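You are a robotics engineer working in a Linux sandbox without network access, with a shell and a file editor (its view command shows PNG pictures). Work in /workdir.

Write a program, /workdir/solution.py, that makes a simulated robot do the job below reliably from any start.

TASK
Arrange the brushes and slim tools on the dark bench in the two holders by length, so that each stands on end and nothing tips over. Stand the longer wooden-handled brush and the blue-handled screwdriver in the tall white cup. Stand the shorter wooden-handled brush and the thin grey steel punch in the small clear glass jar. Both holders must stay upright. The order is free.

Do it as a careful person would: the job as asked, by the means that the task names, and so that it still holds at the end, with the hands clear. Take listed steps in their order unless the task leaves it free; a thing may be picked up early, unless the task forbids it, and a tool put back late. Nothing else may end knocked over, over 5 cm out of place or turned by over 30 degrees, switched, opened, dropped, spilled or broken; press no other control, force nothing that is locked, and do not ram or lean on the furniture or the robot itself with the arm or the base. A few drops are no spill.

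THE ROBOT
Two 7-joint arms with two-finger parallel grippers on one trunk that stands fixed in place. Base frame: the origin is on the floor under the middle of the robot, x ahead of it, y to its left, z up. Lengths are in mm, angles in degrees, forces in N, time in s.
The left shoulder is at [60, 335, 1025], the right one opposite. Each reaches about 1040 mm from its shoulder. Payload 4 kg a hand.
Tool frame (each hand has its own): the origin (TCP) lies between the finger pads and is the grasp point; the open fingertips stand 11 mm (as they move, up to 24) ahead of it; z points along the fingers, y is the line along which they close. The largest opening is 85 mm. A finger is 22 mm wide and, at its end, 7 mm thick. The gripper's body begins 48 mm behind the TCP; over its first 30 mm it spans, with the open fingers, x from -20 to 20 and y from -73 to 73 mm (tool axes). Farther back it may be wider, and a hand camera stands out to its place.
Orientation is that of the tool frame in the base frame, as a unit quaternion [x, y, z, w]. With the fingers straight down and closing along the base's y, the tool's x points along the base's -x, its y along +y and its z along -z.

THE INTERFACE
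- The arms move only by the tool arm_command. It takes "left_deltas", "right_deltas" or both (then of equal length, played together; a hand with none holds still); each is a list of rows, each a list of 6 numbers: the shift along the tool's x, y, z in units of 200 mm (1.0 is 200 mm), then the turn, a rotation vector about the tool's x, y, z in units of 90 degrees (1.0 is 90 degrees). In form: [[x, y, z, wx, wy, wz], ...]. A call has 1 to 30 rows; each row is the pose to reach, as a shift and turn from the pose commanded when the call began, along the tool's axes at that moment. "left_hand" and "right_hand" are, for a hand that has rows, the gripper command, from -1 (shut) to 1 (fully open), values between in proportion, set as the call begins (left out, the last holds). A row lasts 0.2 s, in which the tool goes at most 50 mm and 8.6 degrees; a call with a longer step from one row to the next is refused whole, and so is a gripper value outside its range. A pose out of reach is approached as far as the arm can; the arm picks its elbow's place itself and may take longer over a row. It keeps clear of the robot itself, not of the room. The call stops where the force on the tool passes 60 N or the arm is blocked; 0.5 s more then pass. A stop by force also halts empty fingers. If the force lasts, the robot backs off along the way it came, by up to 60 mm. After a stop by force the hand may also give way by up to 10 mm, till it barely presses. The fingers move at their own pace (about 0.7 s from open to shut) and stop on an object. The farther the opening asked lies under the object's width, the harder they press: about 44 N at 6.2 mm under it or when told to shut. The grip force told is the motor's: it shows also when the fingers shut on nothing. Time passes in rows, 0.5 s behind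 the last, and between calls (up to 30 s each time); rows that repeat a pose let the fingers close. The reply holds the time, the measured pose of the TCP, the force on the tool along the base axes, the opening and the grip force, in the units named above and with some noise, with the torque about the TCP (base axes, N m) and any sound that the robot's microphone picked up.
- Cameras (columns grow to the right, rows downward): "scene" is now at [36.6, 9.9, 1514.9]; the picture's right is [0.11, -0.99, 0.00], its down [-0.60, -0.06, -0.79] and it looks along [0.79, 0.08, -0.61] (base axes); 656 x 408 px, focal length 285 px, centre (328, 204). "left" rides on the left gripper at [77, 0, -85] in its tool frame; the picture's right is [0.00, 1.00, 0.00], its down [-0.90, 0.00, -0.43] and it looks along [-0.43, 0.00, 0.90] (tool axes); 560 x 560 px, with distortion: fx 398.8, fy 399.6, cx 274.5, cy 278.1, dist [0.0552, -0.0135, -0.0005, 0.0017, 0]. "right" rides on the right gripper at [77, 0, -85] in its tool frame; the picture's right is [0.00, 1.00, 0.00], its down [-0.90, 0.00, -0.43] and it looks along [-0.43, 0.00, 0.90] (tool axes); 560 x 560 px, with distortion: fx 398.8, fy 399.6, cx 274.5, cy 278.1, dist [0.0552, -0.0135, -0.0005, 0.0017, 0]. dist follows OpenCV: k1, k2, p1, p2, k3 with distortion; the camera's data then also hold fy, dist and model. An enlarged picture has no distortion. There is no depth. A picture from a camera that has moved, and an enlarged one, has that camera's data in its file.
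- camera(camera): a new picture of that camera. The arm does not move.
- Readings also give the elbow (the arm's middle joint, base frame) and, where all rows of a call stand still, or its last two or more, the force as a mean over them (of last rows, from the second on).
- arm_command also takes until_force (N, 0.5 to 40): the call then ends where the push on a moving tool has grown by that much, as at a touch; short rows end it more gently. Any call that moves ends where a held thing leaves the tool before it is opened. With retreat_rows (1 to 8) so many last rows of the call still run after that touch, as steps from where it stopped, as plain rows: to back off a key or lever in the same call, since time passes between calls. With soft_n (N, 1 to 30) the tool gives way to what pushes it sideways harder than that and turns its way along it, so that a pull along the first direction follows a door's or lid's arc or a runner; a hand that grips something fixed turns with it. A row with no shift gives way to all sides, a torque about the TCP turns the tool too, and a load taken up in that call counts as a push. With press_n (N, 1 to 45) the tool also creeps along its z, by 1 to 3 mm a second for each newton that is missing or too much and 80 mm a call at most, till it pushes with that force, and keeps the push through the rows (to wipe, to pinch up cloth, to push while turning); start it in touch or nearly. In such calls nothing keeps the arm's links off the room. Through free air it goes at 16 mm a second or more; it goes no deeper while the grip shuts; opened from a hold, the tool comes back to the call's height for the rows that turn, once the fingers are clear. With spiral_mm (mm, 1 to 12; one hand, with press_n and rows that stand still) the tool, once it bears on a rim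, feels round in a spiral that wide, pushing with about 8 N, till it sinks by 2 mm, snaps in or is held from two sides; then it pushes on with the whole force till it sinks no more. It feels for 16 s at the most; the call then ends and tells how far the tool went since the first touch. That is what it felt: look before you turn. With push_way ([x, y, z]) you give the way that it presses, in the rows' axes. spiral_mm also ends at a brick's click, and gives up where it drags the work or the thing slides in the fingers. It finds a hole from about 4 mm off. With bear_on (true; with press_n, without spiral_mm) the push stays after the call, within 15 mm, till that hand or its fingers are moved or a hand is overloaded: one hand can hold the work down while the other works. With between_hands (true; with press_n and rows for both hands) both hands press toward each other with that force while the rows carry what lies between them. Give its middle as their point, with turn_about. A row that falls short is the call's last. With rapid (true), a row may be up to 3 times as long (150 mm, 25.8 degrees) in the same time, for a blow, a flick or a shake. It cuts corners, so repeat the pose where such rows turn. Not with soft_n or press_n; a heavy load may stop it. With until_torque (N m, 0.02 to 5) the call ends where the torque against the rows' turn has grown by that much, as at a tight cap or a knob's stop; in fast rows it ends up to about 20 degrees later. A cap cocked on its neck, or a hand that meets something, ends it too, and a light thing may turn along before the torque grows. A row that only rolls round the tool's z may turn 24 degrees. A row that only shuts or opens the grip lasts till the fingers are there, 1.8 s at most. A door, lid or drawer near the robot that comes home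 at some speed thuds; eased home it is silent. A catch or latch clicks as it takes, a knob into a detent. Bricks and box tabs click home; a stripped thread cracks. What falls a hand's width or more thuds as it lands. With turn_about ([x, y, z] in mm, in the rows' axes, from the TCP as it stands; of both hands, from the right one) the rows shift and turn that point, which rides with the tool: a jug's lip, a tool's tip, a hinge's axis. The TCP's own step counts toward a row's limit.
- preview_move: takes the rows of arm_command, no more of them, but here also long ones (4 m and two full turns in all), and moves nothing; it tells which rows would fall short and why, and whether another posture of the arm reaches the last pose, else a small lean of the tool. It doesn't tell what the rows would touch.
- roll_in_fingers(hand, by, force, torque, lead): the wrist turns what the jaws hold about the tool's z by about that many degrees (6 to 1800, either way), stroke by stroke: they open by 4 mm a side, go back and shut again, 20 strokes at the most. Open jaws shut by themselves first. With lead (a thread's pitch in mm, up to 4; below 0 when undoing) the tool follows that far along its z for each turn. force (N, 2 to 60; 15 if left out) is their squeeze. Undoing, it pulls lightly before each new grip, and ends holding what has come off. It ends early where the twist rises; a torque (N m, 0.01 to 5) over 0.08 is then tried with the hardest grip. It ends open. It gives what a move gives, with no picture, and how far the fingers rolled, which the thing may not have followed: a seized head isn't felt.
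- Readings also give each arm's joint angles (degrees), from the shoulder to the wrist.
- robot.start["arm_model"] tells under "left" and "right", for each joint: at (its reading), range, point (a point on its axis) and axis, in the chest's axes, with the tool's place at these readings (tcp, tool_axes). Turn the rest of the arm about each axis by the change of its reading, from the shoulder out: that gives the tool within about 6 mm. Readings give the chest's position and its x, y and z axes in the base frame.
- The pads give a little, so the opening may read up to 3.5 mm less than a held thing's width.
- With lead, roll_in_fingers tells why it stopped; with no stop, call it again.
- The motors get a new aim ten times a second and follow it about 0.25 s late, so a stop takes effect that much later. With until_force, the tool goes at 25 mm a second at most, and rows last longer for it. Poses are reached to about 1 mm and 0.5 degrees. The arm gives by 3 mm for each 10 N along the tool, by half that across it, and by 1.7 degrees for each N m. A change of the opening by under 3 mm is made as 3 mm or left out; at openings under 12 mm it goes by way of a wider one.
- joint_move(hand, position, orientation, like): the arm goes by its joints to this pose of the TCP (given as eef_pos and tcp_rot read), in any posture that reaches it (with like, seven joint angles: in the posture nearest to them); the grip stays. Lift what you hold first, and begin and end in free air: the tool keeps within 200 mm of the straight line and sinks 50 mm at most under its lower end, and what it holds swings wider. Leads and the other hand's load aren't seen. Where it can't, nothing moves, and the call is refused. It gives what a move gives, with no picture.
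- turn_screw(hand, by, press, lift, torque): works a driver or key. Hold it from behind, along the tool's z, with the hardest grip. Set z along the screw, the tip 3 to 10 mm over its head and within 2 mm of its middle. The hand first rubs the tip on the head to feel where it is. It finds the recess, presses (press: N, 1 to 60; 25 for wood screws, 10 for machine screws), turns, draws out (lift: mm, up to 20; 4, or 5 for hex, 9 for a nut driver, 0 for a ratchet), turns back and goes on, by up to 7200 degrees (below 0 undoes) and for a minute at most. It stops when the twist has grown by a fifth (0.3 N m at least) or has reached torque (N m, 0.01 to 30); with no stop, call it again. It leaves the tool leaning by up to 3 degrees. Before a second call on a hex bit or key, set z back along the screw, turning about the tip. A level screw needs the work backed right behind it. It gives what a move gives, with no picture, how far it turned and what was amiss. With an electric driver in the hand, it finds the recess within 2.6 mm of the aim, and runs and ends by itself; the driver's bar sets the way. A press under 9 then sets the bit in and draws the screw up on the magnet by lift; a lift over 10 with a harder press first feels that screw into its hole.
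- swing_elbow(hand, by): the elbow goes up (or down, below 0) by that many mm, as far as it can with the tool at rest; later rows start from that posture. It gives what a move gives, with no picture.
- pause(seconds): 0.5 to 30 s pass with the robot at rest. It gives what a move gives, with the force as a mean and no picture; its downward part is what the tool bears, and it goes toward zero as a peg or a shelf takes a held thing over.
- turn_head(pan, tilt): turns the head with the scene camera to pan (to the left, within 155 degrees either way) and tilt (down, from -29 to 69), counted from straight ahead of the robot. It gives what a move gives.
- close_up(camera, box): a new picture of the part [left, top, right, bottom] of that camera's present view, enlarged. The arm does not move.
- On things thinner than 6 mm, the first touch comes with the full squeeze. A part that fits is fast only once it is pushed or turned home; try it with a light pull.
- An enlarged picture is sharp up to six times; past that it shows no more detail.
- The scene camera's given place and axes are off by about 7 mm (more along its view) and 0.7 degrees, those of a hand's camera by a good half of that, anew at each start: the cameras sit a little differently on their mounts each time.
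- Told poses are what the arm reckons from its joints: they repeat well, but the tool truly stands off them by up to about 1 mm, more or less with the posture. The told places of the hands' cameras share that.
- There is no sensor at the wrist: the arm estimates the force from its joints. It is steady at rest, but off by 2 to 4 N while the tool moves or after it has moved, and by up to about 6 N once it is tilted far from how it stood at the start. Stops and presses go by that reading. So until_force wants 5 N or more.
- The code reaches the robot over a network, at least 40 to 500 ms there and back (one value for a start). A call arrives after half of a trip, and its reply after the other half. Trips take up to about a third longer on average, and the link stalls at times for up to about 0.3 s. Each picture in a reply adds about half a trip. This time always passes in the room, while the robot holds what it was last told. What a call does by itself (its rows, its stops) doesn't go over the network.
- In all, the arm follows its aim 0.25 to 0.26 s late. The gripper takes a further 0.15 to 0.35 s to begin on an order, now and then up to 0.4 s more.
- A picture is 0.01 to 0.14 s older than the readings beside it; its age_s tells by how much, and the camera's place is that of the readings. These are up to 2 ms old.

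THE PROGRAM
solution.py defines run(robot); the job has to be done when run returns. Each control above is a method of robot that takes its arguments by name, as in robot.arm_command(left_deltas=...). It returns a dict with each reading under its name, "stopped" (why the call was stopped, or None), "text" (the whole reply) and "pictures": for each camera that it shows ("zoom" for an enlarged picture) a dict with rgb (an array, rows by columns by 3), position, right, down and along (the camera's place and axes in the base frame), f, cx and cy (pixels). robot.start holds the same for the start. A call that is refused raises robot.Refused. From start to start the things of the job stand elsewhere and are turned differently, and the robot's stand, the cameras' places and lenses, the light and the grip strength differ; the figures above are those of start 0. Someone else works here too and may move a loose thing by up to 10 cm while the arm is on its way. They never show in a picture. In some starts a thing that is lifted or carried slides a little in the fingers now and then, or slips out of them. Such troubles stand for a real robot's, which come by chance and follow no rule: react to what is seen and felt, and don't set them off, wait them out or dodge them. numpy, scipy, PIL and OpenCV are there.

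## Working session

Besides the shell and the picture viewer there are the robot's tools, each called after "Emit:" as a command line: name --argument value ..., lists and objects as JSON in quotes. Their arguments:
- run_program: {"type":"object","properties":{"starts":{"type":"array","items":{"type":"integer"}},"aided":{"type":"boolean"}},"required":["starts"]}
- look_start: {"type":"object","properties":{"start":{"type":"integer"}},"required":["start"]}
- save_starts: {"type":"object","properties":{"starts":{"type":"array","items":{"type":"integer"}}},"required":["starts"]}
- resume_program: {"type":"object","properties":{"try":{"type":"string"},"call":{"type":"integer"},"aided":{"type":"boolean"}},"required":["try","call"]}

Start 0 reads:
t: 0.0
left_eef_pos: [379.1, 260.4, 1201.2]
left_tcp_rot: [0.0, 1.0, 0.0, 0.001]
left_wrist_force: [0.0, 0.0, 0.0]
left_moment: [0.0, 0.0, 0.0]
left_width: 85.1
left_gripper_force: 0.1
left_joint angles: [0.3, 3.0, -12.8, 75.0, 0.7, 102.0, 167.1]
left_elbow: [81.0, 335.1, 1445.1]
right_eef_pos: [367.3, -80.7, 1201.0]
right_tcp_rot: [0.0, 1.0, 0.0, 0.0]
right_wrist_force: [0.0, 0.0, 0.0]
right_moment: [0.0, 0.0, 0.0]
right_width: 85.1
right_gripper_force: 0.0
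right_joint angles: [37.6, 12.5, -1.7, 63.7, 0.4, 103.8, 140.8]
right_elbow: [135.0, -279.0, 1436.1]
chest position: [-0.0, 0.1, 1024.8]
chest axes: [[1.0, 0.0, 0.0], [0.0, 1.0, 0.0], [0.0, 0.0, 1.0]]
head pan, tilt: [6.1, 37.5]
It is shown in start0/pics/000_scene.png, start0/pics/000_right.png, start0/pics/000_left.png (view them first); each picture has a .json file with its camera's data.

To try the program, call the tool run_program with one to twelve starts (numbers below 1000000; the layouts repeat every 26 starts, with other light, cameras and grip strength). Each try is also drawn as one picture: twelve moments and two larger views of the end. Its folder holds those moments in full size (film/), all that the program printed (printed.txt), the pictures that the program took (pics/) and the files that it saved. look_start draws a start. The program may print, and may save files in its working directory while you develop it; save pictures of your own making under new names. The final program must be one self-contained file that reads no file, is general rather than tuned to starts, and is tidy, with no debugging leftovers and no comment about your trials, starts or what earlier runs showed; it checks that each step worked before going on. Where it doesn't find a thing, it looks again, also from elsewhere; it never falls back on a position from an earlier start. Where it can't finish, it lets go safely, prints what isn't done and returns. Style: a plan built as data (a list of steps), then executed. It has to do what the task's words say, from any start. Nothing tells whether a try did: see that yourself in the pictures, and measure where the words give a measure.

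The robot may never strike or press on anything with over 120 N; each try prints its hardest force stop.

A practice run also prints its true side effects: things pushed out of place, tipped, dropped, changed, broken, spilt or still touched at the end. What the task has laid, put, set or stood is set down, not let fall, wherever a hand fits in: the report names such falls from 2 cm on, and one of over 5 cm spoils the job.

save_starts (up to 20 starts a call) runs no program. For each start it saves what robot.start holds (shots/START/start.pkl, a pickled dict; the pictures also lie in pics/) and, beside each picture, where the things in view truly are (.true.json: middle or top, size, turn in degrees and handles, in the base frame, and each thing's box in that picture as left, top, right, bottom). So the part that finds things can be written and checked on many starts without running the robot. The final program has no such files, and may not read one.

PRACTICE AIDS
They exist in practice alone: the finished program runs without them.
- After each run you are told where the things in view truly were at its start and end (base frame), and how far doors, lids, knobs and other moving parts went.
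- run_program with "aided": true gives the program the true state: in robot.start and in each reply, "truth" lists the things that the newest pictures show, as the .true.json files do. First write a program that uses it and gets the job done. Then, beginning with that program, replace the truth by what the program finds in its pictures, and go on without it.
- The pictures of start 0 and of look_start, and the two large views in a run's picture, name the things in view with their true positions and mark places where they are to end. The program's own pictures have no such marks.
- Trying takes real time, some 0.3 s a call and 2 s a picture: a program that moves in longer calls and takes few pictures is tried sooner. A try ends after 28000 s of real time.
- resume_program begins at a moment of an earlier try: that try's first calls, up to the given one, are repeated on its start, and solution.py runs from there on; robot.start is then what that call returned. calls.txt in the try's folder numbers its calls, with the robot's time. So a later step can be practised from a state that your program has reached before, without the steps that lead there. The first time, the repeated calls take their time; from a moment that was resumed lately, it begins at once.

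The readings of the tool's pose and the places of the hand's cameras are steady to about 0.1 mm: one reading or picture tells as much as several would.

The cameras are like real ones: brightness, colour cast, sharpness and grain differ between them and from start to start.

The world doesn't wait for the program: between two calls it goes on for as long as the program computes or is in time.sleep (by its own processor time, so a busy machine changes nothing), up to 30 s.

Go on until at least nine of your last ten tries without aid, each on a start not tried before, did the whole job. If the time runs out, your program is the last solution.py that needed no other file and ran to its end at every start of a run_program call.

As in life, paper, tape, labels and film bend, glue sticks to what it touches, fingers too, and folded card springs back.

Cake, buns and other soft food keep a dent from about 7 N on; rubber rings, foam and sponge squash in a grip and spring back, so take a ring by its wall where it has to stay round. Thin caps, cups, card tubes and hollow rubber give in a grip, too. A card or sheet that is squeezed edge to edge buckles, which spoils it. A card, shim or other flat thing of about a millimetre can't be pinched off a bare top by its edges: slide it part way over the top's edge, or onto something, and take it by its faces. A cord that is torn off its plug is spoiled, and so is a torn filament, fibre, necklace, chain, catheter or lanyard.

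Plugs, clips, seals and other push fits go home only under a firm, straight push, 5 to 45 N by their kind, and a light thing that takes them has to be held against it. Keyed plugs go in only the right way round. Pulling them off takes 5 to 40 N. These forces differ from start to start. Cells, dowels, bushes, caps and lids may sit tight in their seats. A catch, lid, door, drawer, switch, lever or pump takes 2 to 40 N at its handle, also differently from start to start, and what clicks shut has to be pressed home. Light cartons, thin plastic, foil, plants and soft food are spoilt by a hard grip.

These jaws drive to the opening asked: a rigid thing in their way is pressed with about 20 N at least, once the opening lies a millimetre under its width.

```bash
cd /workdir; ls -laR . | head -50; cat start0/pics/*.json; nproc; python3 -c "import cv2, numpy, scipy; print(cv2.__version__, numpy.__version__, scipy.__version__)"
```

```text
.:
total 16
drwxr-xr-x  4 agent agent 4096 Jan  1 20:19 .
drwxr-xr-x 22 root  root  4096 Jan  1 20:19 ..
drwxr-xr-x  2 agent agent 4096 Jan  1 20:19 pics
drwxr-xr-x  3 agent agent 4096 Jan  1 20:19 start0

./pics:
total 8
drwxr-xr-x 2 agent agent 4096 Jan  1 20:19 .
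drwxr-xr-x 4 agent agent 4096 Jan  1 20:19 ..

./start0:
total 12
drwxr-xr-x 3 agent agent 4096 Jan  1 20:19 .
drwxr-xr-x 4 agent agent 4096 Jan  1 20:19 ..
drwxr-xr-x 2 agent agent 4096 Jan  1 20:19 pics

./start0/pics:
total 1088
drwxr-xr-x 2 agent agent   4096 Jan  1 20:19 .
drwxr-xr-x 3 agent agent   4096 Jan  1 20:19 ..
-rw-r--r-- 1 agent agent    270 Jan  1  1970 000_left.json
-rw-r--r-- 1 agent agent 316975 Jan  1  1970 000_left.png
-rw-r--r-- 1 agent agent    272 Jan  1  1970 000_right.json
-rw-r--r-- 1 agent agent 397676 Jan  1  1970 000_right.png
-rw-r--r-- 1 agent agent    192 Jan  1  1970 000_scene.json
-rw-r--r-- 1 agent agent 372686 Jan  1  1970 000_scene.png
{"position": [301.8, 261.8, 1285.1], "right": [-0.0008, 1.0, -0.0], "down": [0.9018, 0.0008, 0.4322], "along": [0.4322, 0.0004, -0.9018], "f": 398.8, "cx": 274.5, "cy": 278.1, "fy": 399.6, "dist": [0.0552, -0.0135, -0.0005, 0.0017, 0], "model": "radial", "age_s": 0.038}{"position": [290.5, -80.9, 1285.6], "right": [-0.001, 1.0, -0.0001], "down": [0.9022, 0.0009, 0.4312], "along": [0.4312, 0.0003, -0.9022], "f": 398.8, "cx": 274.5, "cy": 278.1, "fy": 399.6, "dist": [0.0552, -0.0135, -0.0005, 0.0017, 0], "model": "radial", "age_s": 0.033}{"position": [36.6, 9.9, 1514.9], "right": [0.1055, -0.9944, 0.0], "down": [-0.605, -0.0642, -0.7936], "along": [0.7892, 0.0837, -0.6084], "f": 285.3, "cx": 328.0, "cy": 204.0, "age_s": 0.035}2
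4.12.0 2.3.5 1.16.1
```

View /workdir/start0/pics/000_scene.png

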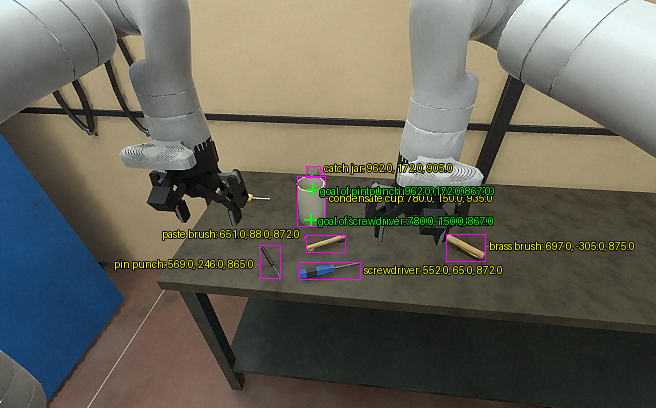

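View /workdir/start0/pics/000_right.png

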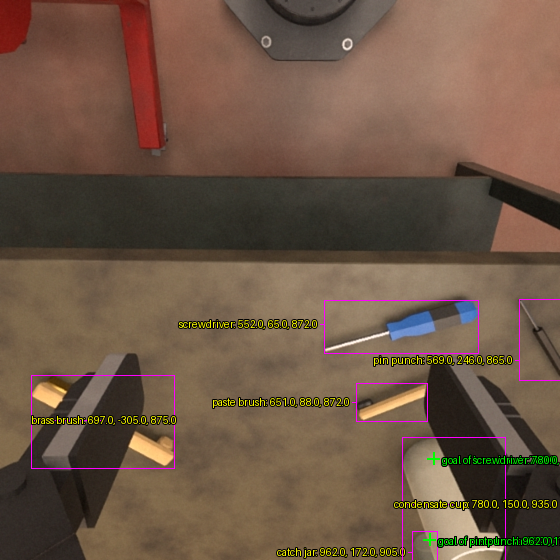

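View /workdir/start0/pics/000_left.png

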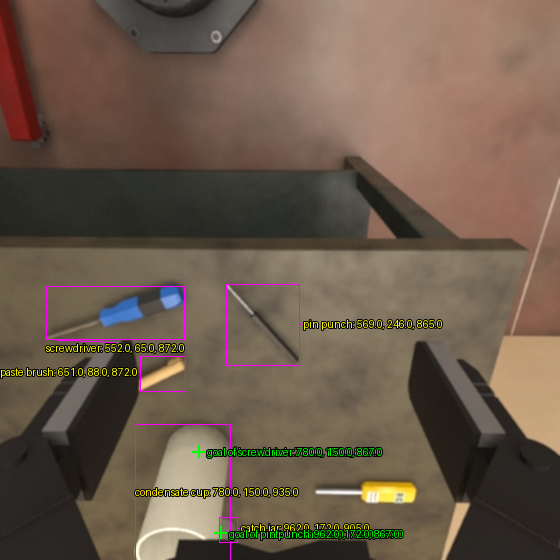

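Emit:
save_starts --starts '[0,1,2,3,4,5,6,7,8,9,10,11,12]'

```text
shots/0: start.pkl, pics/000_scene.true.json, pics/000_right.true.json, pics/000_left.true.json
shots/1: start.pkl, pics/000_scene.true.json, pics/000_right.true.json, pics/000_left.true.json
shots/2: start.pkl, pics/000_scene.true.json, pics/000_right.true.json, pics/000_left.true.json
shots/3: start.pkl, pics/000_scene.true.json, pics/000_right.true.json, pics/000_left.true.json
shots/4: start.pkl, pics/000_scene.true.json, pics/000_right.true.json, pics/000_left.true.json
shots/5: start.pkl, pics/000_scene.true.json, pics/000_right.true.json, pics/000_left.true.json
shots/6: start.pkl, pics/000_scene.true.json, pics/000_right.true.json, pics/000_left.true.json
shots/7: start.pkl, pics/000_scene.true.json, pics/000_right.true.json, pics/000_left.true.json
shots/8: start.pkl, pics/000_scene.true.json, pics/000_right.true.json, pics/000_left.true.json
shots/9: start.pkl, pics/000_scene.true.json, pics/000_right.true.json, pics/000_left.true.json
shots/10: start.pkl, pics/000_scene.true.json, pics/000_right.true.json, pics/000_left.true.json
shots/11: start.pkl, pics/000_scene.true.json, pics/000_right.true.json, pics/000_left.true.json
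shots/12: start.pkl, pics/000_scene.true.json, pics/000_right.true.json, pics/000_left.true.json
```

```bash
cd /workdir; ls shots/0 shots/0/pics; cat shots/0/pics/000_scene.true.json; echo; cat shots/0/pics/000_left.true.json; echo; python3 -c "
import pickle
d=pickle.load(open('shots/0/start.pkl','rb'))
for k,v in d.items():
    if k=='pictures':
        for c,p in v.items(): print(c,{a:(b if a!='rgb' else b.shape) for a,b in p.items()})
    else: print(k,repr(v))
"
```

```text
shots/0:
pics
start.pkl

shots/0/pics:
000_left.json
000_left.png
000_left.true.json
000_right.json
000_right.png
000_right.true.json
000_scene.json
000_scene.png
000_scene.true.json
{"time_s": 0.0, "things": [{"name": "paste brush", "centre": [651.0, 88.0, 872.0], "size": [130.0, 16.0, 24.0], "yaw": -61.0, "tilt": 0, "foot_top_z": [860.0, 884.0], "box": [306, 235, 345, 252]}, {"name": "catch jar", "centre": [962.0, 172.0, 905.0], "size": [54.0, 54.0, 90.0], "yaw": 141.0, "tilt": 0, "foot_top_z": [860.0, 950.0], "box": [306, 166, 320, 177]}, {"name": "pin punch", "centre": [569.0, 246.0, 865.0], "size": [140.0, 12.0, 10.0], "yaw": -142.0, "tilt": 0, "foot_top_z": [860.0, 870.0], "box": [260, 245, 280, 278]}, {"name": "brass brush", "centre": [697.0, -305.0, 875.0], "size": [200.0, 22.0, 30.0], "yaw": -129.0, "tilt": 0, "foot_top_z": [860.0, 890.0], "box": [446, 234, 485, 261]}, {"name": "condensate cup", "centre": [780.0, 150.0, 935.0], "size": [90.0, 88.0, 150.0], "yaw": 145.0, "tilt": 0, "foot_top_z": [860.0, 1010.0], "box": [297, 176, 325, 226]}, {"name": "screwdriver", "centre": [552.0, 65.0, 872.0], "size": [180.0, 28.0, 24.0], "yaw": -70.0, "tilt": 0, "foot_top_z": [860.0, 884.0], "box": [299, 262, 360, 279]}]}
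{"time_s": 0.0, "things": [{"name": "paste brush", "centre": [651.0, 88.0, 872.0], "size": [130.0, 16.0, 24.0], "yaw": -61.0, "tilt": 0, "foot_top_z": [860.0, 884.0], "box": [140, 356, 185, 391]}, {"name": "catch jar", "centre": [962.0, 172.0, 905.0], "size": [54.0, 54.0, 90.0], "yaw": 141.0, "tilt": 0, "foot_top_z": [860.0, 950.0], "box": [219, 517, 237, 542]}, {"name": "pin punch", "centre": [569.0, 246.0, 865.0], "size": [140.0, 12.0, 10.0], "yaw": -142.0, "tilt": 0, "foot_top_z": [860.0, 870.0], "box": [226, 284, 299, 365]}, {"name": "brass brush", "centre": [697.0, -305.0, 875.0], "size": [200.0, 22.0, 30.0], "yaw": -129.0, "tilt": 0, "foot_top_z": [860.0, 890.0]}, {"name": "condensate cup", "centre": [780.0, 150.0, 935.0], "size": [90.0, 88.0, 150.0], "yaw": 145.0, "tilt": 0, "foot_top_z": [860.0, 1010.0], "box": [135, 424, 230, 566]}, {"name": "screwdriver", "centre": [552.0, 65.0, 872.0], "size": [180.0, 28.0, 24.0], "yaw": -70.0, "tilt": 0, "foot_top_z": [860.0, 884.0], "box": [46, 286, 184, 339]}]}
stopped None
text 't: 0.0\nleft_eef_pos: [379.1, 260.4, 1201.2]\nleft_tcp_rot: [0.0, 1.0, 0.0, 0.001]\nleft_wrist_force: [0.0, 0.0, 0.0]\nleft_moment: [0.0, 0.0, 0.0]\nleft_width: 85.1\nleft_gripper_force: 0.1\nleft_joint angles: [0.3, 3.0, -12.8, 75.0, 0.7, 102.0, 167.1]\nleft_elbow: [81.0, 335.1, 1445.1]\nright_eef_pos: [367.3, -80.7, 1201.0]\nright_tcp_rot: [0.0, 1.0, 0.0, 0.0]\nright_wrist_force: [0.0, 0.0, 0.0]\nright_moment: [0.0, 0.0, 0.0]\nright_width: 85.1\nright_gripper_force: 0.0\nright_joint angles: [37.6, 12.5, -1.7, 63.7, 0.4, 103.8, 140.8]\nright_elbow: [135.0, -279.0, 1436.1]\nchest position: [-0.0, 0.1, 1024.8]\nchest axes: [[1.0, 0.0, 0.0], [0.0, 1.0, 0.0], [0.0, 0.0, 1.0]]\nhead pan, tilt: [6.1, 37.5]'
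t 0.0
left_eef_pos [379.1, 260.4, 1201.2]
left_tcp_rot [0.0, 1.0, 0.0, 0.001]
left_wrist_force [0.0, 0.0, 0.0]
left_moment [0.0, 0.0, 0.0]
left_width 85.1
left_gripper_force 0.1
left_joint angles [0.3, 3.0, -12.8, 75.0, 0.7, 102.0, 167.1]
left_elbow [81.0, 335.1, 1445.1]
right_eef_pos [367.3, -80.7, 1201.0]
right_tcp_rot [0.0, 1.0, 0.0, 0.0]
right_wrist_force [0.0, 0.0, 0.0]
right_moment [0.0, 0.0, 0.0]
right_width 85.1
right_gripper_force 0.0
right_joint angles [37.6, 12.5, -1.7, 63.7, 0.4, 103.8, 140.8]
right_elbow [135.0, -279.0, 1436.1]
chest position [-0.0, 0.1, 1024.8]
chest axes [[1.0, 0.0, 0.0], [0.0, 1.0, 0.0], [0.0, 0.0, 1.0]]
head pan, tilt [6.1, 37.5]
scene {'position': array([  36.6,    9.9, 1514.9]), 'right': array([ 0.1055, -0.9944,  0.    ]), 'down': array([-0.605 , -0.0642, -0.7936]), 'along': array([ 0.7892,  0.0837, -0.6084]), 'f': 285.3, 'cx': 328.0, 'cy': 204.0, 'age_s': 0.035, 'rgb': (408, 656, 3)}
right {'position': array([ 290.5,  -80.9, 1285.6]), 'right': array([-1.e-03,  1.e+00, -1.e-04]), 'down': array([9.022e-01, 9.000e-04, 4.312e-01]), 'along': array([ 4.312e-01,  3.000e-04, -9.022e-01]), 'f': 398.8, 'cx': 274.5, 'cy': 278.1, 'fy': 399.6, 'dist': array([ 0.0552, -0.0135, -0.0005,  0.0017,  0.    ]), 'model': 'radial', 'age_s': 0.033, 'rgb': (560, 560, 3)}
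left {'position': array([ 301.8,  261.8, 1285.1]), 'right': array([-8.e-04,  1.e+00, -0.e+00]), 'down': array([9.018e-01, 8.000e-04, 4.322e-01]), 'along': array([ 4.322e-01,  4.000e-04, -9.018e-01]), 'f': 398.8, 'cx': 274.5, 'cy': 278.1, 'fy': 399.6, 'dist': array([ 0.0552, -0.0135, -0.0005,  0.0017,  0.    ]), 'model': 'radial', 'age_s': 0.038, 'rgb': (560, 560, 3)}
arm_model {'left': {'at': [0.28, 2.99, -12.76, 75.04, 0.68, 101.98, 167.13], 'range': [[-175.0, 175.0], [-126.0, 126.0], [-175.0, 175.0], [2.0, 145.0], [-175.0, 175.0], [-117.0, 117.0], [-175.0, 175.0]], 'point': [[60.0, 330.0, -128.4], [60.0, 335.4, 0.0], [71.0, 341.7, 210.1], [80.6, 335.4, 420.3], [277.8, 283.8, 463.8], [378.8, 260.5, 486.0], [379.0, 260.3, 318.5]], 'axis': [[0.0, 0.0, -1.0], [0.0049, 1.0, 0.0], [0.0521, -0.0003, 0.9986], [0.2253, 0.9742, -0.0115], [0.9534, -0.218, 0.2087], [0.2229, 0.9748, 0.0002], [0.0012, -0.0001, -1.0]], 'slides': [False, False, False, False, False, False, False], 'tcp': [379.1, 260.3, 176.5], 'tool_axes': [[-1.0, 0.0001, -0.0012], [0.0001, 1.0, -0.0001], [0.0012, -0.0001, -1.0]]}, 'right': {'at': [37.63, 12.47, -1.72, 63.74, 0.37, 103.78, 140.79], 'range': [[-175.0, 175.0], [-126.0, 126.0], [-175.0, 175.0], [2.0, 145.0], [-175.0, 175.0], [-117.0, 117.0], [-175.0, 175.0]], 'point': [[60.0, -330.0, -128.4], [63.3, -334.3, 0.0], [103.2, -311.6, 205.4], [135.1, -278.9, 410.9], [287.9, -146.0, 460.6], [367.5, -80.8, 485.8], [367.4, -80.6, 318.4]], 'axis': [[0.0, 0.0, 1.0], [-0.6106, 0.7919, 0.0], [-0.1711, -0.1319, -0.9764], [-0.6335, 0.7737, 0.0065], [-0.7524, -0.6141, -0.2384], [-0.6323, 0.7747, 0.0001], [-0.0001, -0.0002, 1.0]], 'slides': [False, False, False, False, False, False, False], 'tcp': [367.4, -80.6, 176.3], 'tool_axes': [[-1.0, -0.0002, -0.0001], [-0.0002, 1.0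, 0.0003], [0.0001, 0.0002, -1.0]]}}
```

```bash
cd /workdir; python3 -c "
import json,pickle
for s in range(13):
    d=pickle.load(open(f'shots/{s}/start.pkl','rb'))
    print('---',s,d['left_eef_pos'],d['right_eef_pos'],d['head pan, tilt'],d['chest position'], d['pictures']['scene']['position'])
    seen={}
    for c in ['scene','left','right']:
        for t in json.load(open(f'shots/{s}/pics/000_{c}.true.json'))['things']:
            seen[t['name']]=t
    for n in sorted(seen):
        t=seen[n]; print('  ',n,t['centre'],t['size'],t['yaw'],t['tilt'],t['foot_top_z'])
"
```

```text
--- 0 [379.1, 260.4, 1201.2] [367.3, -80.7, 1201.0] [6.1, 37.5] [-0.0, 0.1, 1024.8] [  36.6    9.9 1514.9]
   brass brush [697.0, -305.0, 875.0] [200.0, 22.0, 30.0] -129.0 0 [860.0, 890.0]
   catch jar [962.0, 172.0, 905.0] [54.0, 54.0, 90.0] 141.0 0 [860.0, 950.0]
   condensate cup [780.0, 150.0, 935.0] [90.0, 88.0, 150.0] 145.0 0 [860.0, 1010.0]
   paste brush [651.0, 88.0, 872.0] [130.0, 16.0, 24.0] -61.0 0 [860.0, 884.0]
   pin punch [569.0, 246.0, 865.0] [140.0, 12.0, 10.0] -142.0 0 [860.0, 870.0]
   screwdriver [552.0, 65.0, 872.0] [180.0, 28.0, 24.0] -70.0 0 [860.0, 884.0]
--- 1 [357.9, 117.1, 1201.2] [328.1, -184.1, 1237.0] [-5.6, 40.2] [0.1, 0.0, 1024.8] [  34.7   -8.8 1510.6]
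   brass brush [535.0, -380.0, 875.0] [200.0, 22.0, 30.0] 72.0 0 [860.0, 890.0]
   catch jar [768.0, -40.0, 905.0] [54.0, 54.0, 90.0] 105.0 0 [860.0, 950.0]
   condensate cup [840.0, -198.0, 935.0] [90.0, 88.0, 150.0] 173.0 0 [860.0, 1010.0]
   paste brush [506.0, 182.0, 872.0] [130.0, 16.0, 24.0] 52.0 0 [860.0, 884.0]
   pin punch [784.0, 448.0, 865.0] [140.0, 12.0, 10.0] 21.0 0 [860.0, 870.0]
   screwdriver [548.0, -231.0, 872.0] [180.0, 28.0, 24.0] 0.0 0 [860.0, 884.0]
--- 2 [358.0, 288.2, 1200.5] [369.5, -69.4, 1235.9] [10.7, 36.4] [0.2, 0.2, 1024.8] [  36.2   17.4 1516.7]
   brass brush [745.0, -203.0, 875.0] [200.0, 22.0, 30.0] -14.0 0 [860.0, 890.0]
   catch jar [895.0, 270.0, 905.0] [54.0, 54.0, 90.0] -112.0 0 [860.0, 950.0]
   condensate cup [562.0, -71.0, 935.0] [90.0, 88.0, 150.0] 5.0 0 [860.0, 1010.0]
   paste brush [604.0, 350.0, 872.0] [130.0, 16.0, 24.0] -81.0 0 [860.0, 884.0]
   pin punch [738.0, 479.0, 865.0] [140.0, 12.0, 10.0] -8.0 0 [860.0, 870.0]
   screwdriver [648.0, 71.0, 872.0] [180.0, 28.0, 24.0] 94.0 0 [860.0, 884.0]
--- 3 [344.1, 305.2, 1201.0] [372.4, -52.6, 1200.5] [23.9, 46.5] [0.1, -0.0, 1024.8] [  22.4   34.7 1500.8]
   brass brush [673.0, -178.0, 875.0] [200.0, 22.0, 30.0] 13.0 0 [860.0, 890.0]
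   catch jar [681.0, 372.0, 905.0] [54.0, 54.0, 90.0] 38.0 0 [860.0, 950.0]
   condensate cup [885.0, -138.0, 935.0] [90.0, 88.0, 150.0] -154.0 0 [860.0, 1010.0]
   paste brush [605.0, 371.0, 872.0] [130.0, 16.0, 24.0] 73.0 0 [860.0, 884.0]
   pin punch [479.0, 384.0, 865.0] [140.0, 12.0, 10.0] 151.0 0 [860.0, 870.0]
   screwdriver [637.0, 241.0, 872.0] [180.0, 28.0, 24.0] -23.0 0 [860.0, 884.0]
--- 4 [347.7, 300.7, 1200.8] [374.0, -43.8, 1242.2] [17.7, 46.7] [0.1, 0.1, 1025.0] [  25.4   26.  1500.4]
   brass brush [673.0, -114.0, 875.0] [200.0, 22.0, 30.0] 108.0 0 [860.0, 890.0]
   catch jar [585.0, 195.0, 905.0] [54.0, 54.0, 90.0] 60.0 0 [860.0, 950.0]
   condensate cup [767.0, 194.0, 935.0] [90.0, 88.0, 150.0] -54.0 0 [860.0, 1010.0]
   paste brush [521.0, 305.0, 872.0] [130.0, 16.0, 24.0] 33.0 0 [860.0, 884.0]
   pin punch [808.0, 379.0, 865.0] [140.0, 12.0, 10.0] -99.0 0 [860.0, 870.0]
   screwdriver [552.0, 20.0, 872.0] [180.0, 28.0, 24.0] 3.0 0 [860.0, 884.0]
--- 5 [348.5, 142.5, 1201.3] [340.2, -160.0, 1200.6] [-1.0, 54.1] [-0.1, -0.0, 1024.8] [ 2.1700e+01 -1.3000e+00  1.4899e+03]
   brass brush [680.0, -354.0, 875.0] [200.0, 22.0, 30.0] -83.0 0 [860.0, 890.0]
   catch jar [503.0, 183.0, 905.0] [54.0, 54.0, 90.0] 78.0 0 [860.0, 950.0]
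   condensate cup [695.0, -9.0, 935.0] [90.0, 88.0, 150.0] 136.0 0 [860.0, 1010.0]
   paste brush [477.0, 87.0, 872.0] [130.0, 16.0, 24.0] -1.0 0 [860.0, 884.0]
   pin punch [506.0, 346.0, 865.0] [140.0, 12.0, 10.0] -32.0 0 [860.0, 870.0]
   screwdriver [449.0, -186.0, 872.0] [180.0, 28.0, 24.0] 108.0 0 [860.0, 884.0]
--- 6 [366.9, 81.8, 1200.4] [331.9, -177.0, 1200.9] [3.4, 43.0] [-0.2, 0.0, 1024.9] [  32.6    5.3 1506. ]
   brass brush [747.0, -442.0, 875.0] [200.0, 22.0, 30.0] 112.0 0 [860.0, 890.0]
   catch jar [836.0, -143.0, 905.0] [54.0, 54.0, 90.0] -57.0 0 [860.0, 950.0]
   condensate cup [962.0, -292.0, 935.0] [90.0, 88.0, 150.0] -127.0 0 [860.0, 1010.0]
   paste brush [585.0, 106.0, 872.0] [130.0, 16.0, 24.0] -147.0 0 [860.0, 884.0]
   pin punch [514.0, 282.0, 865.0] [140.0, 12.0, 10.0] -64.0 0 [860.0, 870.0]
   screwdriver [497.0, -167.0, 872.0] [180.0, 28.0, 24.0] 67.0 0 [860.0, 884.0]
--- 7 [352.2, 414.2, 1201.5] [370.1, 67.2, 1200.8] [34.9, 49.6] [0.1, 0.0, 1024.9] [  11.8   47.4 1496.3]
   brass brush [704.0, 435.0, 875.0] [200.0, 22.0, 30.0] -91.0 0 [860.0, 890.0]
   catch jar [306.0, 590.0, 905.0] [54.0, 54.0, 90.0] -173.0 0 [860.0, 950.0]
   condensate cup [618.0, 599.0, 935.0] [90.0, 88.0, 150.0] 81.0 0 [860.0, 1010.0]
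   paste brush [376.0, 391.0, 872.0] [130.0, 16.0, 24.0] 49.0 0 [860.0, 884.0]
   pin punch [342.0, 891.0, 865.0] [140.0, 12.0, 10.0] 12.0 0 [860.0, 870.0]
   screwdriver [510.0, 513.0, 872.0] [180.0, 28.0, 24.0] -26.0 0 [860.0, 884.0]
--- 8 [360.9, 104.8, 1201.2] [316.2, -204.0, 1200.6] [-1.8, 35.1] [0.0, 0.1, 1024.7] [  38.6   -2.9 1518.9]
   brass brush [867.0, -414.0, 875.0] [200.0, 22.0, 30.0] -145.0 0 [860.0, 890.0]
   catch jar [754.0, -92.0, 905.0] [54.0, 54.0, 90.0] -11.0 0 [860.0, 950.0]
   condensate cup [625.0, -54.0, 935.0] [90.0, 88.0, 150.0] 179.0 0 [860.0, 1010.0]
   paste brush [677.0, 112.0, 872.0] [130.0, 16.0, 24.0] -130.0 0 [860.0, 884.0]
   pin punch [765.0, 224.0, 865.0] [140.0, 12.0, 10.0] -107.0 0 [860.0, 870.0]
   screwdriver [634.0, -296.0, 872.0] [180.0, 28.0, 24.0] 27.0 0 [860.0, 884.0]
--- 9 [367.9, 77.3, 1201.9] [328.3, -183.3, 1201.1] [-2.5, 42.6] [-0.0, 0.0, 1024.6] [  33.1   -3.9 1506.7]
   brass brush [700.0, -378.0, 875.0] [200.0, 22.0, 30.0] 65.0 0 [860.0, 890.0]
   catch jar [828.0, 81.0, 905.0] [54.0, 54.0, 90.0] 170.0 0 [860.0, 950.0]
   condensate cup [934.0, -162.0, 935.0] [90.0, 88.0, 150.0] 169.0 0 [860.0, 1010.0]
   paste brush [652.0, 11.0, 872.0] [130.0, 16.0, 24.0] -136.0 0 [860.0, 884.0]
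   pin punch [518.0, 105.0, 865.0] [140.0, 12.0, 10.0] 101.0 0 [860.0, 870.0]
   screwdriver [505.0, -224.0, 872.0] [180.0, 28.0, 24.0] -87.0 0 [860.0, 884.0]
--- 10 [323.6, 192.1, 1201.5] [358.9, -112.9, 1200.9] [4.8, 46.6] [0.0, -0.0, 1024.9] [  29.4    7.3 1500.6]
   brass brush [559.0, -262.0, 875.0] [200.0, 22.0, 30.0] 29.0 0 [860.0, 890.0]
   catch jar [969.0, 139.0, 905.0] [54.0, 54.0, 90.0] 46.0 0 [860.0, 950.0]
   condensate cup [864.0, -129.0, 935.0] [90.0, 88.0, 150.0] -70.0 0 [860.0, 1010.0]
   paste brush [493.0, 243.0, 872.0] [130.0, 16.0, 24.0] 76.0 0 [860.0, 884.0]
   pin punch [592.0, 384.0, 865.0] [140.0, 12.0, 10.0] 135.0 0 [860.0, 870.0]
   screwdriver [678.0, 77.0, 872.0] [180.0, 28.0, 24.0] -114.0 0 [860.0, 884.0]
--- 11 [335.3, 169.4, 1201.1] [357.3, -117.6, 1200.9] [0.4, 39.8] [-0.1, 0.1, 1024.7] [3.5400e+01 7.0000e-01 1.5111e+03]
   brass brush [635.0, -436.0, 875.0] [200.0, 22.0, 30.0] -155.0 0 [860.0, 890.0]
   catch jar [809.0, 115.0, 905.0] [54.0, 54.0, 90.0] -153.0 0 [860.0, 950.0]
   condensate cup [806.0, -190.0, 935.0] [90.0, 88.0, 150.0] 2.0 0 [860.0, 1010.0]
   paste brush [540.0, 120.0, 872.0] [130.0, 16.0, 24.0] 16.0 0 [860.0, 884.0]
   pin punch [806.0, 404.0, 865.0] [140.0, 12.0, 10.0] -102.0 0 [860.0, 870.0]
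   screwdriver [656.0, -92.0, 872.0] [180.0, 28.0, 24.0] -86.0 0 [860.0, 884.0]
--- 12 [344.9, 150.9, 1201.6] [361.3, -106.7, 1201.1] [3.7, 41.1] [-0.0, 0.1, 1024.7] [  34.2    5.9 1509.1]
   brass brush [614.0, -213.0, 875.0] [200.0, 22.0, 30.0] 105.0 0 [860.0, 890.0]
   catch jar [811.0, 22.0, 905.0] [54.0, 54.0, 90.0] -82.0 0 [860.0, 950.0]
   condensate cup [577.0, -25.0, 935.0] [90.0, 88.0, 150.0] -29.0 0 [860.0, 1010.0]
   paste brush [513.0, 179.0, 872.0] [130.0, 16.0, 24.0] 104.0 0 [860.0, 884.0]
   pin punch [625.0, 212.0, 865.0] [140.0, 12.0, 10.0] 166.0 0 [860.0, 870.0]
   screwdriver [461.0, -171.0, 872.0] [180.0, 28.0, 24.0] -98.0 0 [860.0, 884.0]
```

```bash
cd /workdir; mkdir -p v; python3 -c "
import pickle,numpy as np
from PIL import Image
ims=[pickle.load(open(f'shots/{s}/start.pkl','rb'))['pictures']['scene']['rgb'] for s in range(12)]
rows=[np.hstack(ims[i*3:i*3+3]) for i in range(4)]
Image.fromarray(np.vstack(rows)).save('v/m.png')
"
```

```text
(no output)
```

View /workdir/v/m.png

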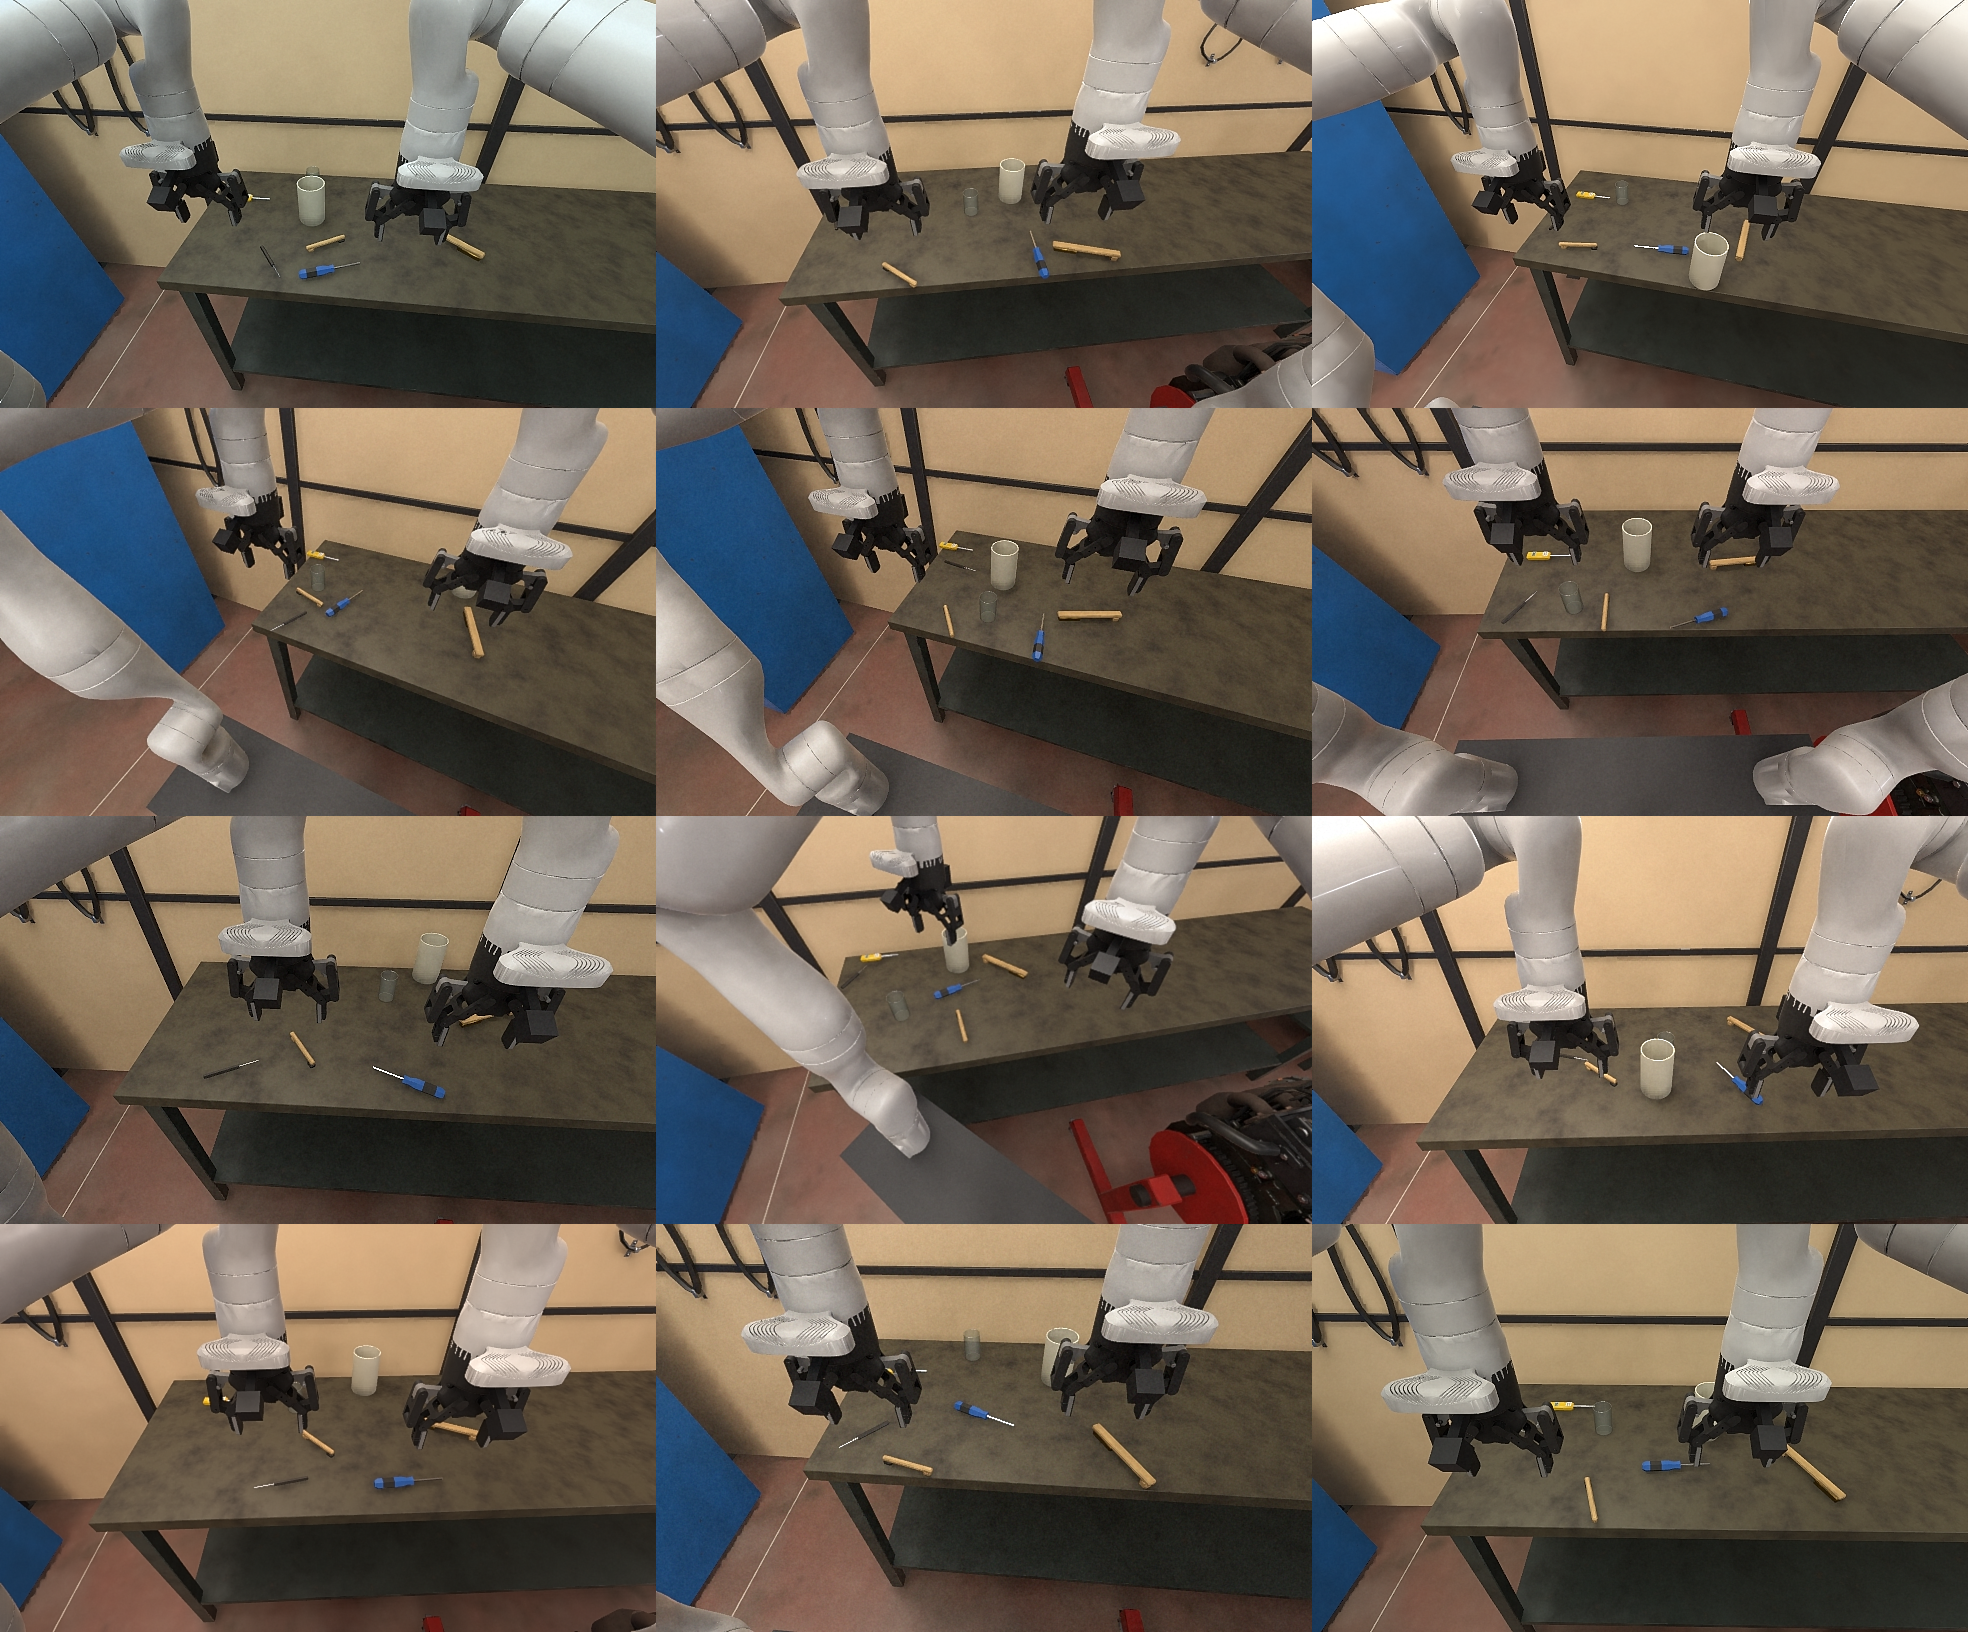

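```bash
cd /workdir; mkdir -p dev
cat > dev/base.py <<'EOF'
import numpy as np, cv2, pickle, time
from scipy.spatial.transform import Rotation as Rot
def unit(v):
    v=np.asarray(v,float); return v/np.linalg.norm(v)
def frame(z,x):
    z=unit(z); x=np.asarray(x,float); x=unit(x-z*(x@z)); return np.column_stack([x,np.cross(z,x),z])
class Bot:
    def __init__(s,robot):
        s.r=robot; s.last=robot.start; s.log=[]
    def upd(s,rep):
        if 'left_eef_pos' in rep: s.last=rep
        return rep
    def pose(s,h):
        return np.array(s.last[h+'_eef_pos']),Rot.from_quat(s.last[h+'_tcp_rot']).as_matrix()
    def q(s,h): return np.array(s.last[h+'_joint angles'])
    def line(s,h,p,R=None,grip=None,step=40,astep=7,**kw):
        p0,R0=s.pose(h)
        R=R0 if R is None else R
        d=R0.T@(np.asarray(p,float)-p0); w=Rot.from_matrix(R0.T@R).as_rotvec(degrees=True)
        n=int(max(1,np.ceil(np.linalg.norm(d)/step),np.ceil(np.linalg.norm(w)/astep)))
        if n>30:
            s.line(h,p0+R0@d*29/n,R0@Rot.from_rotvec(w*29/n,degrees=True).as_matrix(),grip,step,astep,**kw)
            return s.line(h,p,R,grip,step,astep,**kw)
        rows=[[*map(float,d*(i+1)/n/200),*map(float,w*(i+1)/n/90)] for i in range(n)]
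        a={h+'_deltas':rows}
        if grip is not None: a[h+'_hand']=grip
        return s.upd(s.r.arm_command(**a,**kw))
    def jm(s,h,p,R,like=None):
        a=dict(hand=h,position=[float(x) for x in p],orientation=[float(x) for x in Rot.from_matrix(R).as_quat()])
        if like is not None: a['like']=[float(x) for x in like]
        return s.upd(s.r.joint_move(**a))
def proj(pic,P):
    d=np.atleast_2d(P)-pic['position']
    z=d@pic['along']
    return np.stack([pic['cx']+pic['f']*(d@pic['right'])/z,pic['cy']+pic.get('fy',pic['f'])*(d@pic['down'])/z],-1)
CAM=np.array([77,0,-85.]); CAX=unit([-0.4314,0,0.902])
def look_pose(target,along,up,dist):
    """tool pose whose camera looks along `along` at target; tool x roughly `up`"""
    C=frame(along,up); T=frame(CAX,[1,0,0]); R=C@T.T
    return np.asarray(target)-unit(along)*dist-R@CAM,R
EOF
cat dev/base.py > solution.py; cat >> solution.py <<'EOF'
def run(robot):
    b=Bot(robot); T={t['name']:t for t in robot.start['truth']}
    print(robot.start['truth'])
    out={}
    r=robot.close_up(camera='scene',box=[330,40,520,230]); print(r['text']); print({k:(v if k!='pictures' else {c:{a:(x if a!='rgb' else x.shape) for a,x in p.items()} for c,p in v.items()}) for k,v in r.items() if k not in('text','truth')})
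    r=b.line('right',[300,-500,1300]); print(r['text'],list(r['pictures']))
    Rd=frame([0,0,-1],[1,0,0])
    r=b.jm('left',[450,335,1200],Rd,[0,20,0,70,0,90,0]); print(r['text'])
    r=b.jm('right',[450,-335,1200],Rd,[0,20,0,70,0,90,0]); print(r['text'])
    for n,t in T.items():
        c=np.array(t['centre']); h='left' if c[1]>0 else 'right'
        sh=np.array([60,335 if h=='left' else -335,c[2]]); o=unit(c-sh)
        if n in('catch jar','condensate cup'): al=unit(o*0.3+[0,0,-1]); d=330
        else: al=np.array([0,0,-1.]); d=330
        p,R=look_pose(c,al,o,d)
        p0,_=b.pose(h)
        b.line(h,[p0[0],p0[1],1200])
        b.line(h,[p[0],p[1],1200],R)
        r=b.line(h,p,R); print(n,p,r[h+'_eef_pos'],r[h+'_joint angles'],r['t'])
        r=robot.camera(camera=h); pic=r['pictures'][h]; u=proj(pic,c)[0]
        s=150
        r=robot.close_up(camera=h,box=[int(max(0,u[0]-s)),int(max(0,u[1]-s)),int(min(560,u[0]+s)),int(min(560,u[1]+s))]); out[n]=r['pictures']['zoom']
        print(n,r['pictures']['zoom']['rgb'].shape,r['t'])
    b.line('left',[300,500,1300]); b.line('right',[300,-500,1300])
    pic=robot.camera(camera='scene')['pictures']['scene']
    for n,t in T.items():
        u=proj(pic,t['centre'])[0]
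        r=robot.close_up(camera='scene',box=[int(u[0]-50),int(u[1]-34),int(u[0]+50),int(u[1]+34)]); out['s_'+n]=r['pictures']['zoom']
        print(n,r['pictures']['zoom']['rgb'].shape,r['pictures']['zoom']['f'],r['t'])
    pickle.dump(out,open('out.pkl','wb'))
EOF
```

```text
(no output)
```

Emit:
run_program --starts '[4]' --aided true

```text
start 4: the program crashed; ended at 26 s after 9 calls; force stops 0; side effects: none; picture: runs/002_start4/film.png
truly, at the start (base frame, mm): paste brush middle [521.0, 305.0, 872.0], turned 33.0 degrees; catch jar middle [585.0, 195.0, 905.0], turned 60.0 degrees; pin punch middle [808.0, 379.0, 865.0], turned -99.0 degrees; brass brush middle [673.0, -114.0, 875.0], turned 108.0 degrees; condensate cup middle [767.0, 194.0, 935.0], turned -54.0 degrees; screwdriver middle [552.0, 20.0, 872.0], turned 3.0 degrees
truly, at the end (base frame, mm): paste brush middle [521.0, 305.0, 872.0], turned 33.0 degrees; catch jar middle [585.0, 195.0, 905.0], turned 60.0 degrees; brass brush middle [673.0, -114.0, 875.0], turned 108.0 degrees; condensate cup middle [767.0, 194.0, 935.0], turned -54.0 degrees; screwdriver middle [552.0, 20.0, 872.0], turned 3.0 degrees
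, -1.3]
right_moment: [-0.25, -0.26, -0.06]
right_width: 85.1
right_gripper_force: 0.1
right_joint angles: [66.3, -8.6, 58.3, 66.5, 8.1, 117.3, 175.5]
right_elbow: [43.9, -386.1, 1442.1]
right hand out of reach, approached as far as the arm can: row 9 (row 9: joint 6, 7 at its end (1 is at the shoulder); short by 30.0 mm and 0.0 degrees)
right joints allow a turn about the tool's z of: [360.0, 0.0]
chest position: [0.1, -0.0, 1025.0]
chest axes: [[1.0, 0.0, 0.0001], [0.0, 1.0, 0.0], [-0.0001, 0.0, 1.0]]
head pan, tilt: [17.7, 46.7] []
t: 12.1
left_eef_pos: [450.3, 335.2, 1199.9]
left_tcp_rot: [1.0, 0.0, -0.001, 0.001]
left_wrist_force: [0.8, -1.0, 2.7]
left_moment: [0.14, 0.02, 0.02]
left_width: 85.1
left_gripper_force: 0.1
left_joint angles: [-3.6, 11.8, -3.4, 64.9, 0.6, 103.5, 0.4]
left_elbow: [144.9, 340.9, 1437.2]
right_eef_pos: [323.2, -357.5, 1279.5]
right_tcp_rot: [0.001, 1.0, 0.002, 0.005]
right_wrist_force: [-0.7, 1.6, -0.7]
right_moment: [-0.18, -0.27, 0.02]
right_width: 85.1
right_gripper_force: 0.1
right_joint angles: [66.2, -8.7, 58.2, 66.6, 8.1, 117.3, 175.4]
right_elbow: [43.9, -386.1, 1442.1]
chest position: [0.1, 0.1, 1025.0]
chest axes: [[1.0, 0.0, 0.0], [0.0, 1.0, 0.0], [0.0, 0.0, 1.0]]
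head pan, tilt: [17.7, 46.7]
t: 21.6
left_eef_pos: [450.1, 335.1, 1200.0]
left_tcp_rot: [1.0, 0.0, -0.001, 0.001]
left_wrist_force: [1.3, -0.6, 1.8]
left_moment: [0.03, 0.18, 0.05]
left_width: 85.1
left_gripper_force: 0.1
left_joint angles: [-3.5, 11.8, -3.4, 64.9, 0.6, 103.5, 0.3]
left_elbow: [144.9, 340.9, 1437.2]
right_eef_pos: [449.5, -334.7, 1199.5]
right_tcp_rot: [1.0, 0.002, 0.0, 0.0]
right_wrist_force: [-1.1, 1.2, -1.4]
right_moment: [-0.27, -0.3, 0.01]
right_width: 85.1
right_gripper_force: 0.1
right_joint angles: [1.0, 11.4, 2.5, 65.4, -0.5, 103.3, 1.5]
right_elbow: [143.9, -334.0, 1437.1]
chest position: [0.1, 0.1, 1025.0]
chest axes: [[1.0, 0.0, 0.0], [0.0, 1.0, 0.0], [0.0, 0.0, 1.0]]
head pan, tilt: [17.7, 46.7]
paste brush [ 488.27945501  307.12931963 1092.0962606 ] [489.1, 306.6, 1092.6] [-3.0, -1.4, -5.2, 105.1, -1.4, 50.3, 2.5] 25.1
Traceback (most recent call last):
  File "solution.py", line 63, in run
    print(n,r['pictures']['zoom']['rgb'].shape,r['t'])
                                               ~^^^^^
KeyError: 't'
```

```bash
cd /workdir; head -c 2500 runs/002_start4/printed.txt | tail -c 1500; echo; cat runs/002_start4/calls.txt | cut -c1-200; ls runs/002_start4 runs/002_start4/pics; sed -i "s/,r\['t'\])$/)/" solution.py; sed -i "s/r=b.line('right',\[300,-500,1300\]); print.*//" solution.py
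```

```text
rray([  25.4,   26. , 1500.4]), 'right': array([ 0.3047, -0.9525,  0.    ]), 'down': array([-0.6935, -0.2219, -0.6854]), 'along': array([ 0.6528,  0.2088, -0.7281]), 'f': 572.1, 'cx': 119.7, 'cy': 352.2, 'age_s': 0.047, 'rgb': (408, 656, 3)}}}
t: 4.2
left_eef_pos: [347.6, 300.7, 1200.8]
left_tcp_rot: [0.0, 1.0, 0.0, 0.0]
left_wrist_force: [-0.1, 0.0, 0.0]
left_moment: [-0.03, -0.02, -0.01]
left_width: 85.1
left_gripper_force: 0.0
left_joint angles: [-65.0, 25.2, -110.5, 79.1, 24.8, 108.5, 140.9]
left_elbow: [120.9, 492.9, 1407.9]
right_eef_pos: [323.2, -357.6, 1279.5]
right_tcp_rot: [0.001, 1.0, 0.002, 0.005]
right_wrist_force: [-1.2, 0.3, -1.3]
right_moment: [-0.25, -0.26, -0.06]
right_width: 85.1
right_gripper_force: 0.1
right_joint angles: [66.3, -8.6, 58.3, 66.5, 8.1, 117.3, 175.5]
right_elbow: [43.9, -386.1, 1442.1]
right hand out of reach, approached as far as the arm can: row 9 (row 9: joint 6, 7 at its end (1 is at the shoulder); short by 30.0 mm and 0.0 degrees)
right joints allow a turn about the tool's z of: [360.0, 0.0]
chest position: [0.1, -0.0, 1025.0]
chest axes: [[1.0, 0.0, 0.0001], [0.0, 1.0, 0.0], [-0.0001, 0.0, 1.0]]
head pan, tilt: [17.7, 46.7] []
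t: 12.1
left_eef_pos: [450.3, 335.2, 1199.9]
left_tcp_rot: [1.0, 0.0, -0.001, 0.001]
left_wrist_force: [0.8, -1.0, 2.7]
left_moment: [0.14, 0.02, 0.02]
left_width: 85.1
left_gripper_force: 0.1
left_joint angles: [-3.6, 11.8, -3.4, 64.9, 0.6, 103.5, 0.4]
left_elbow: [144.9, 340.9, 1437.2]
right_eef_pos: [323.2, -
1 0.1 s close_up
2 4.2 s arm_command
3 12.1 s joint_move
4 21.6 s joint_move
5 22.4 s arm_command
6 23.9 s arm_command
7 25.1 s arm_command
8 25.2 s camera
9 25.4 s close_up
runs/002_start4:
calls.txt
film
film.png
pics
printed.txt
solution.py

runs/002_start4/pics:
000_left.json
000_left.png
000_right.json
000_right.png
000_scene.json
000_scene.png
001_zoom.json
001_zoom.png
010_left.json
010_left.png
011_zoom.json
011_zoom.png
```

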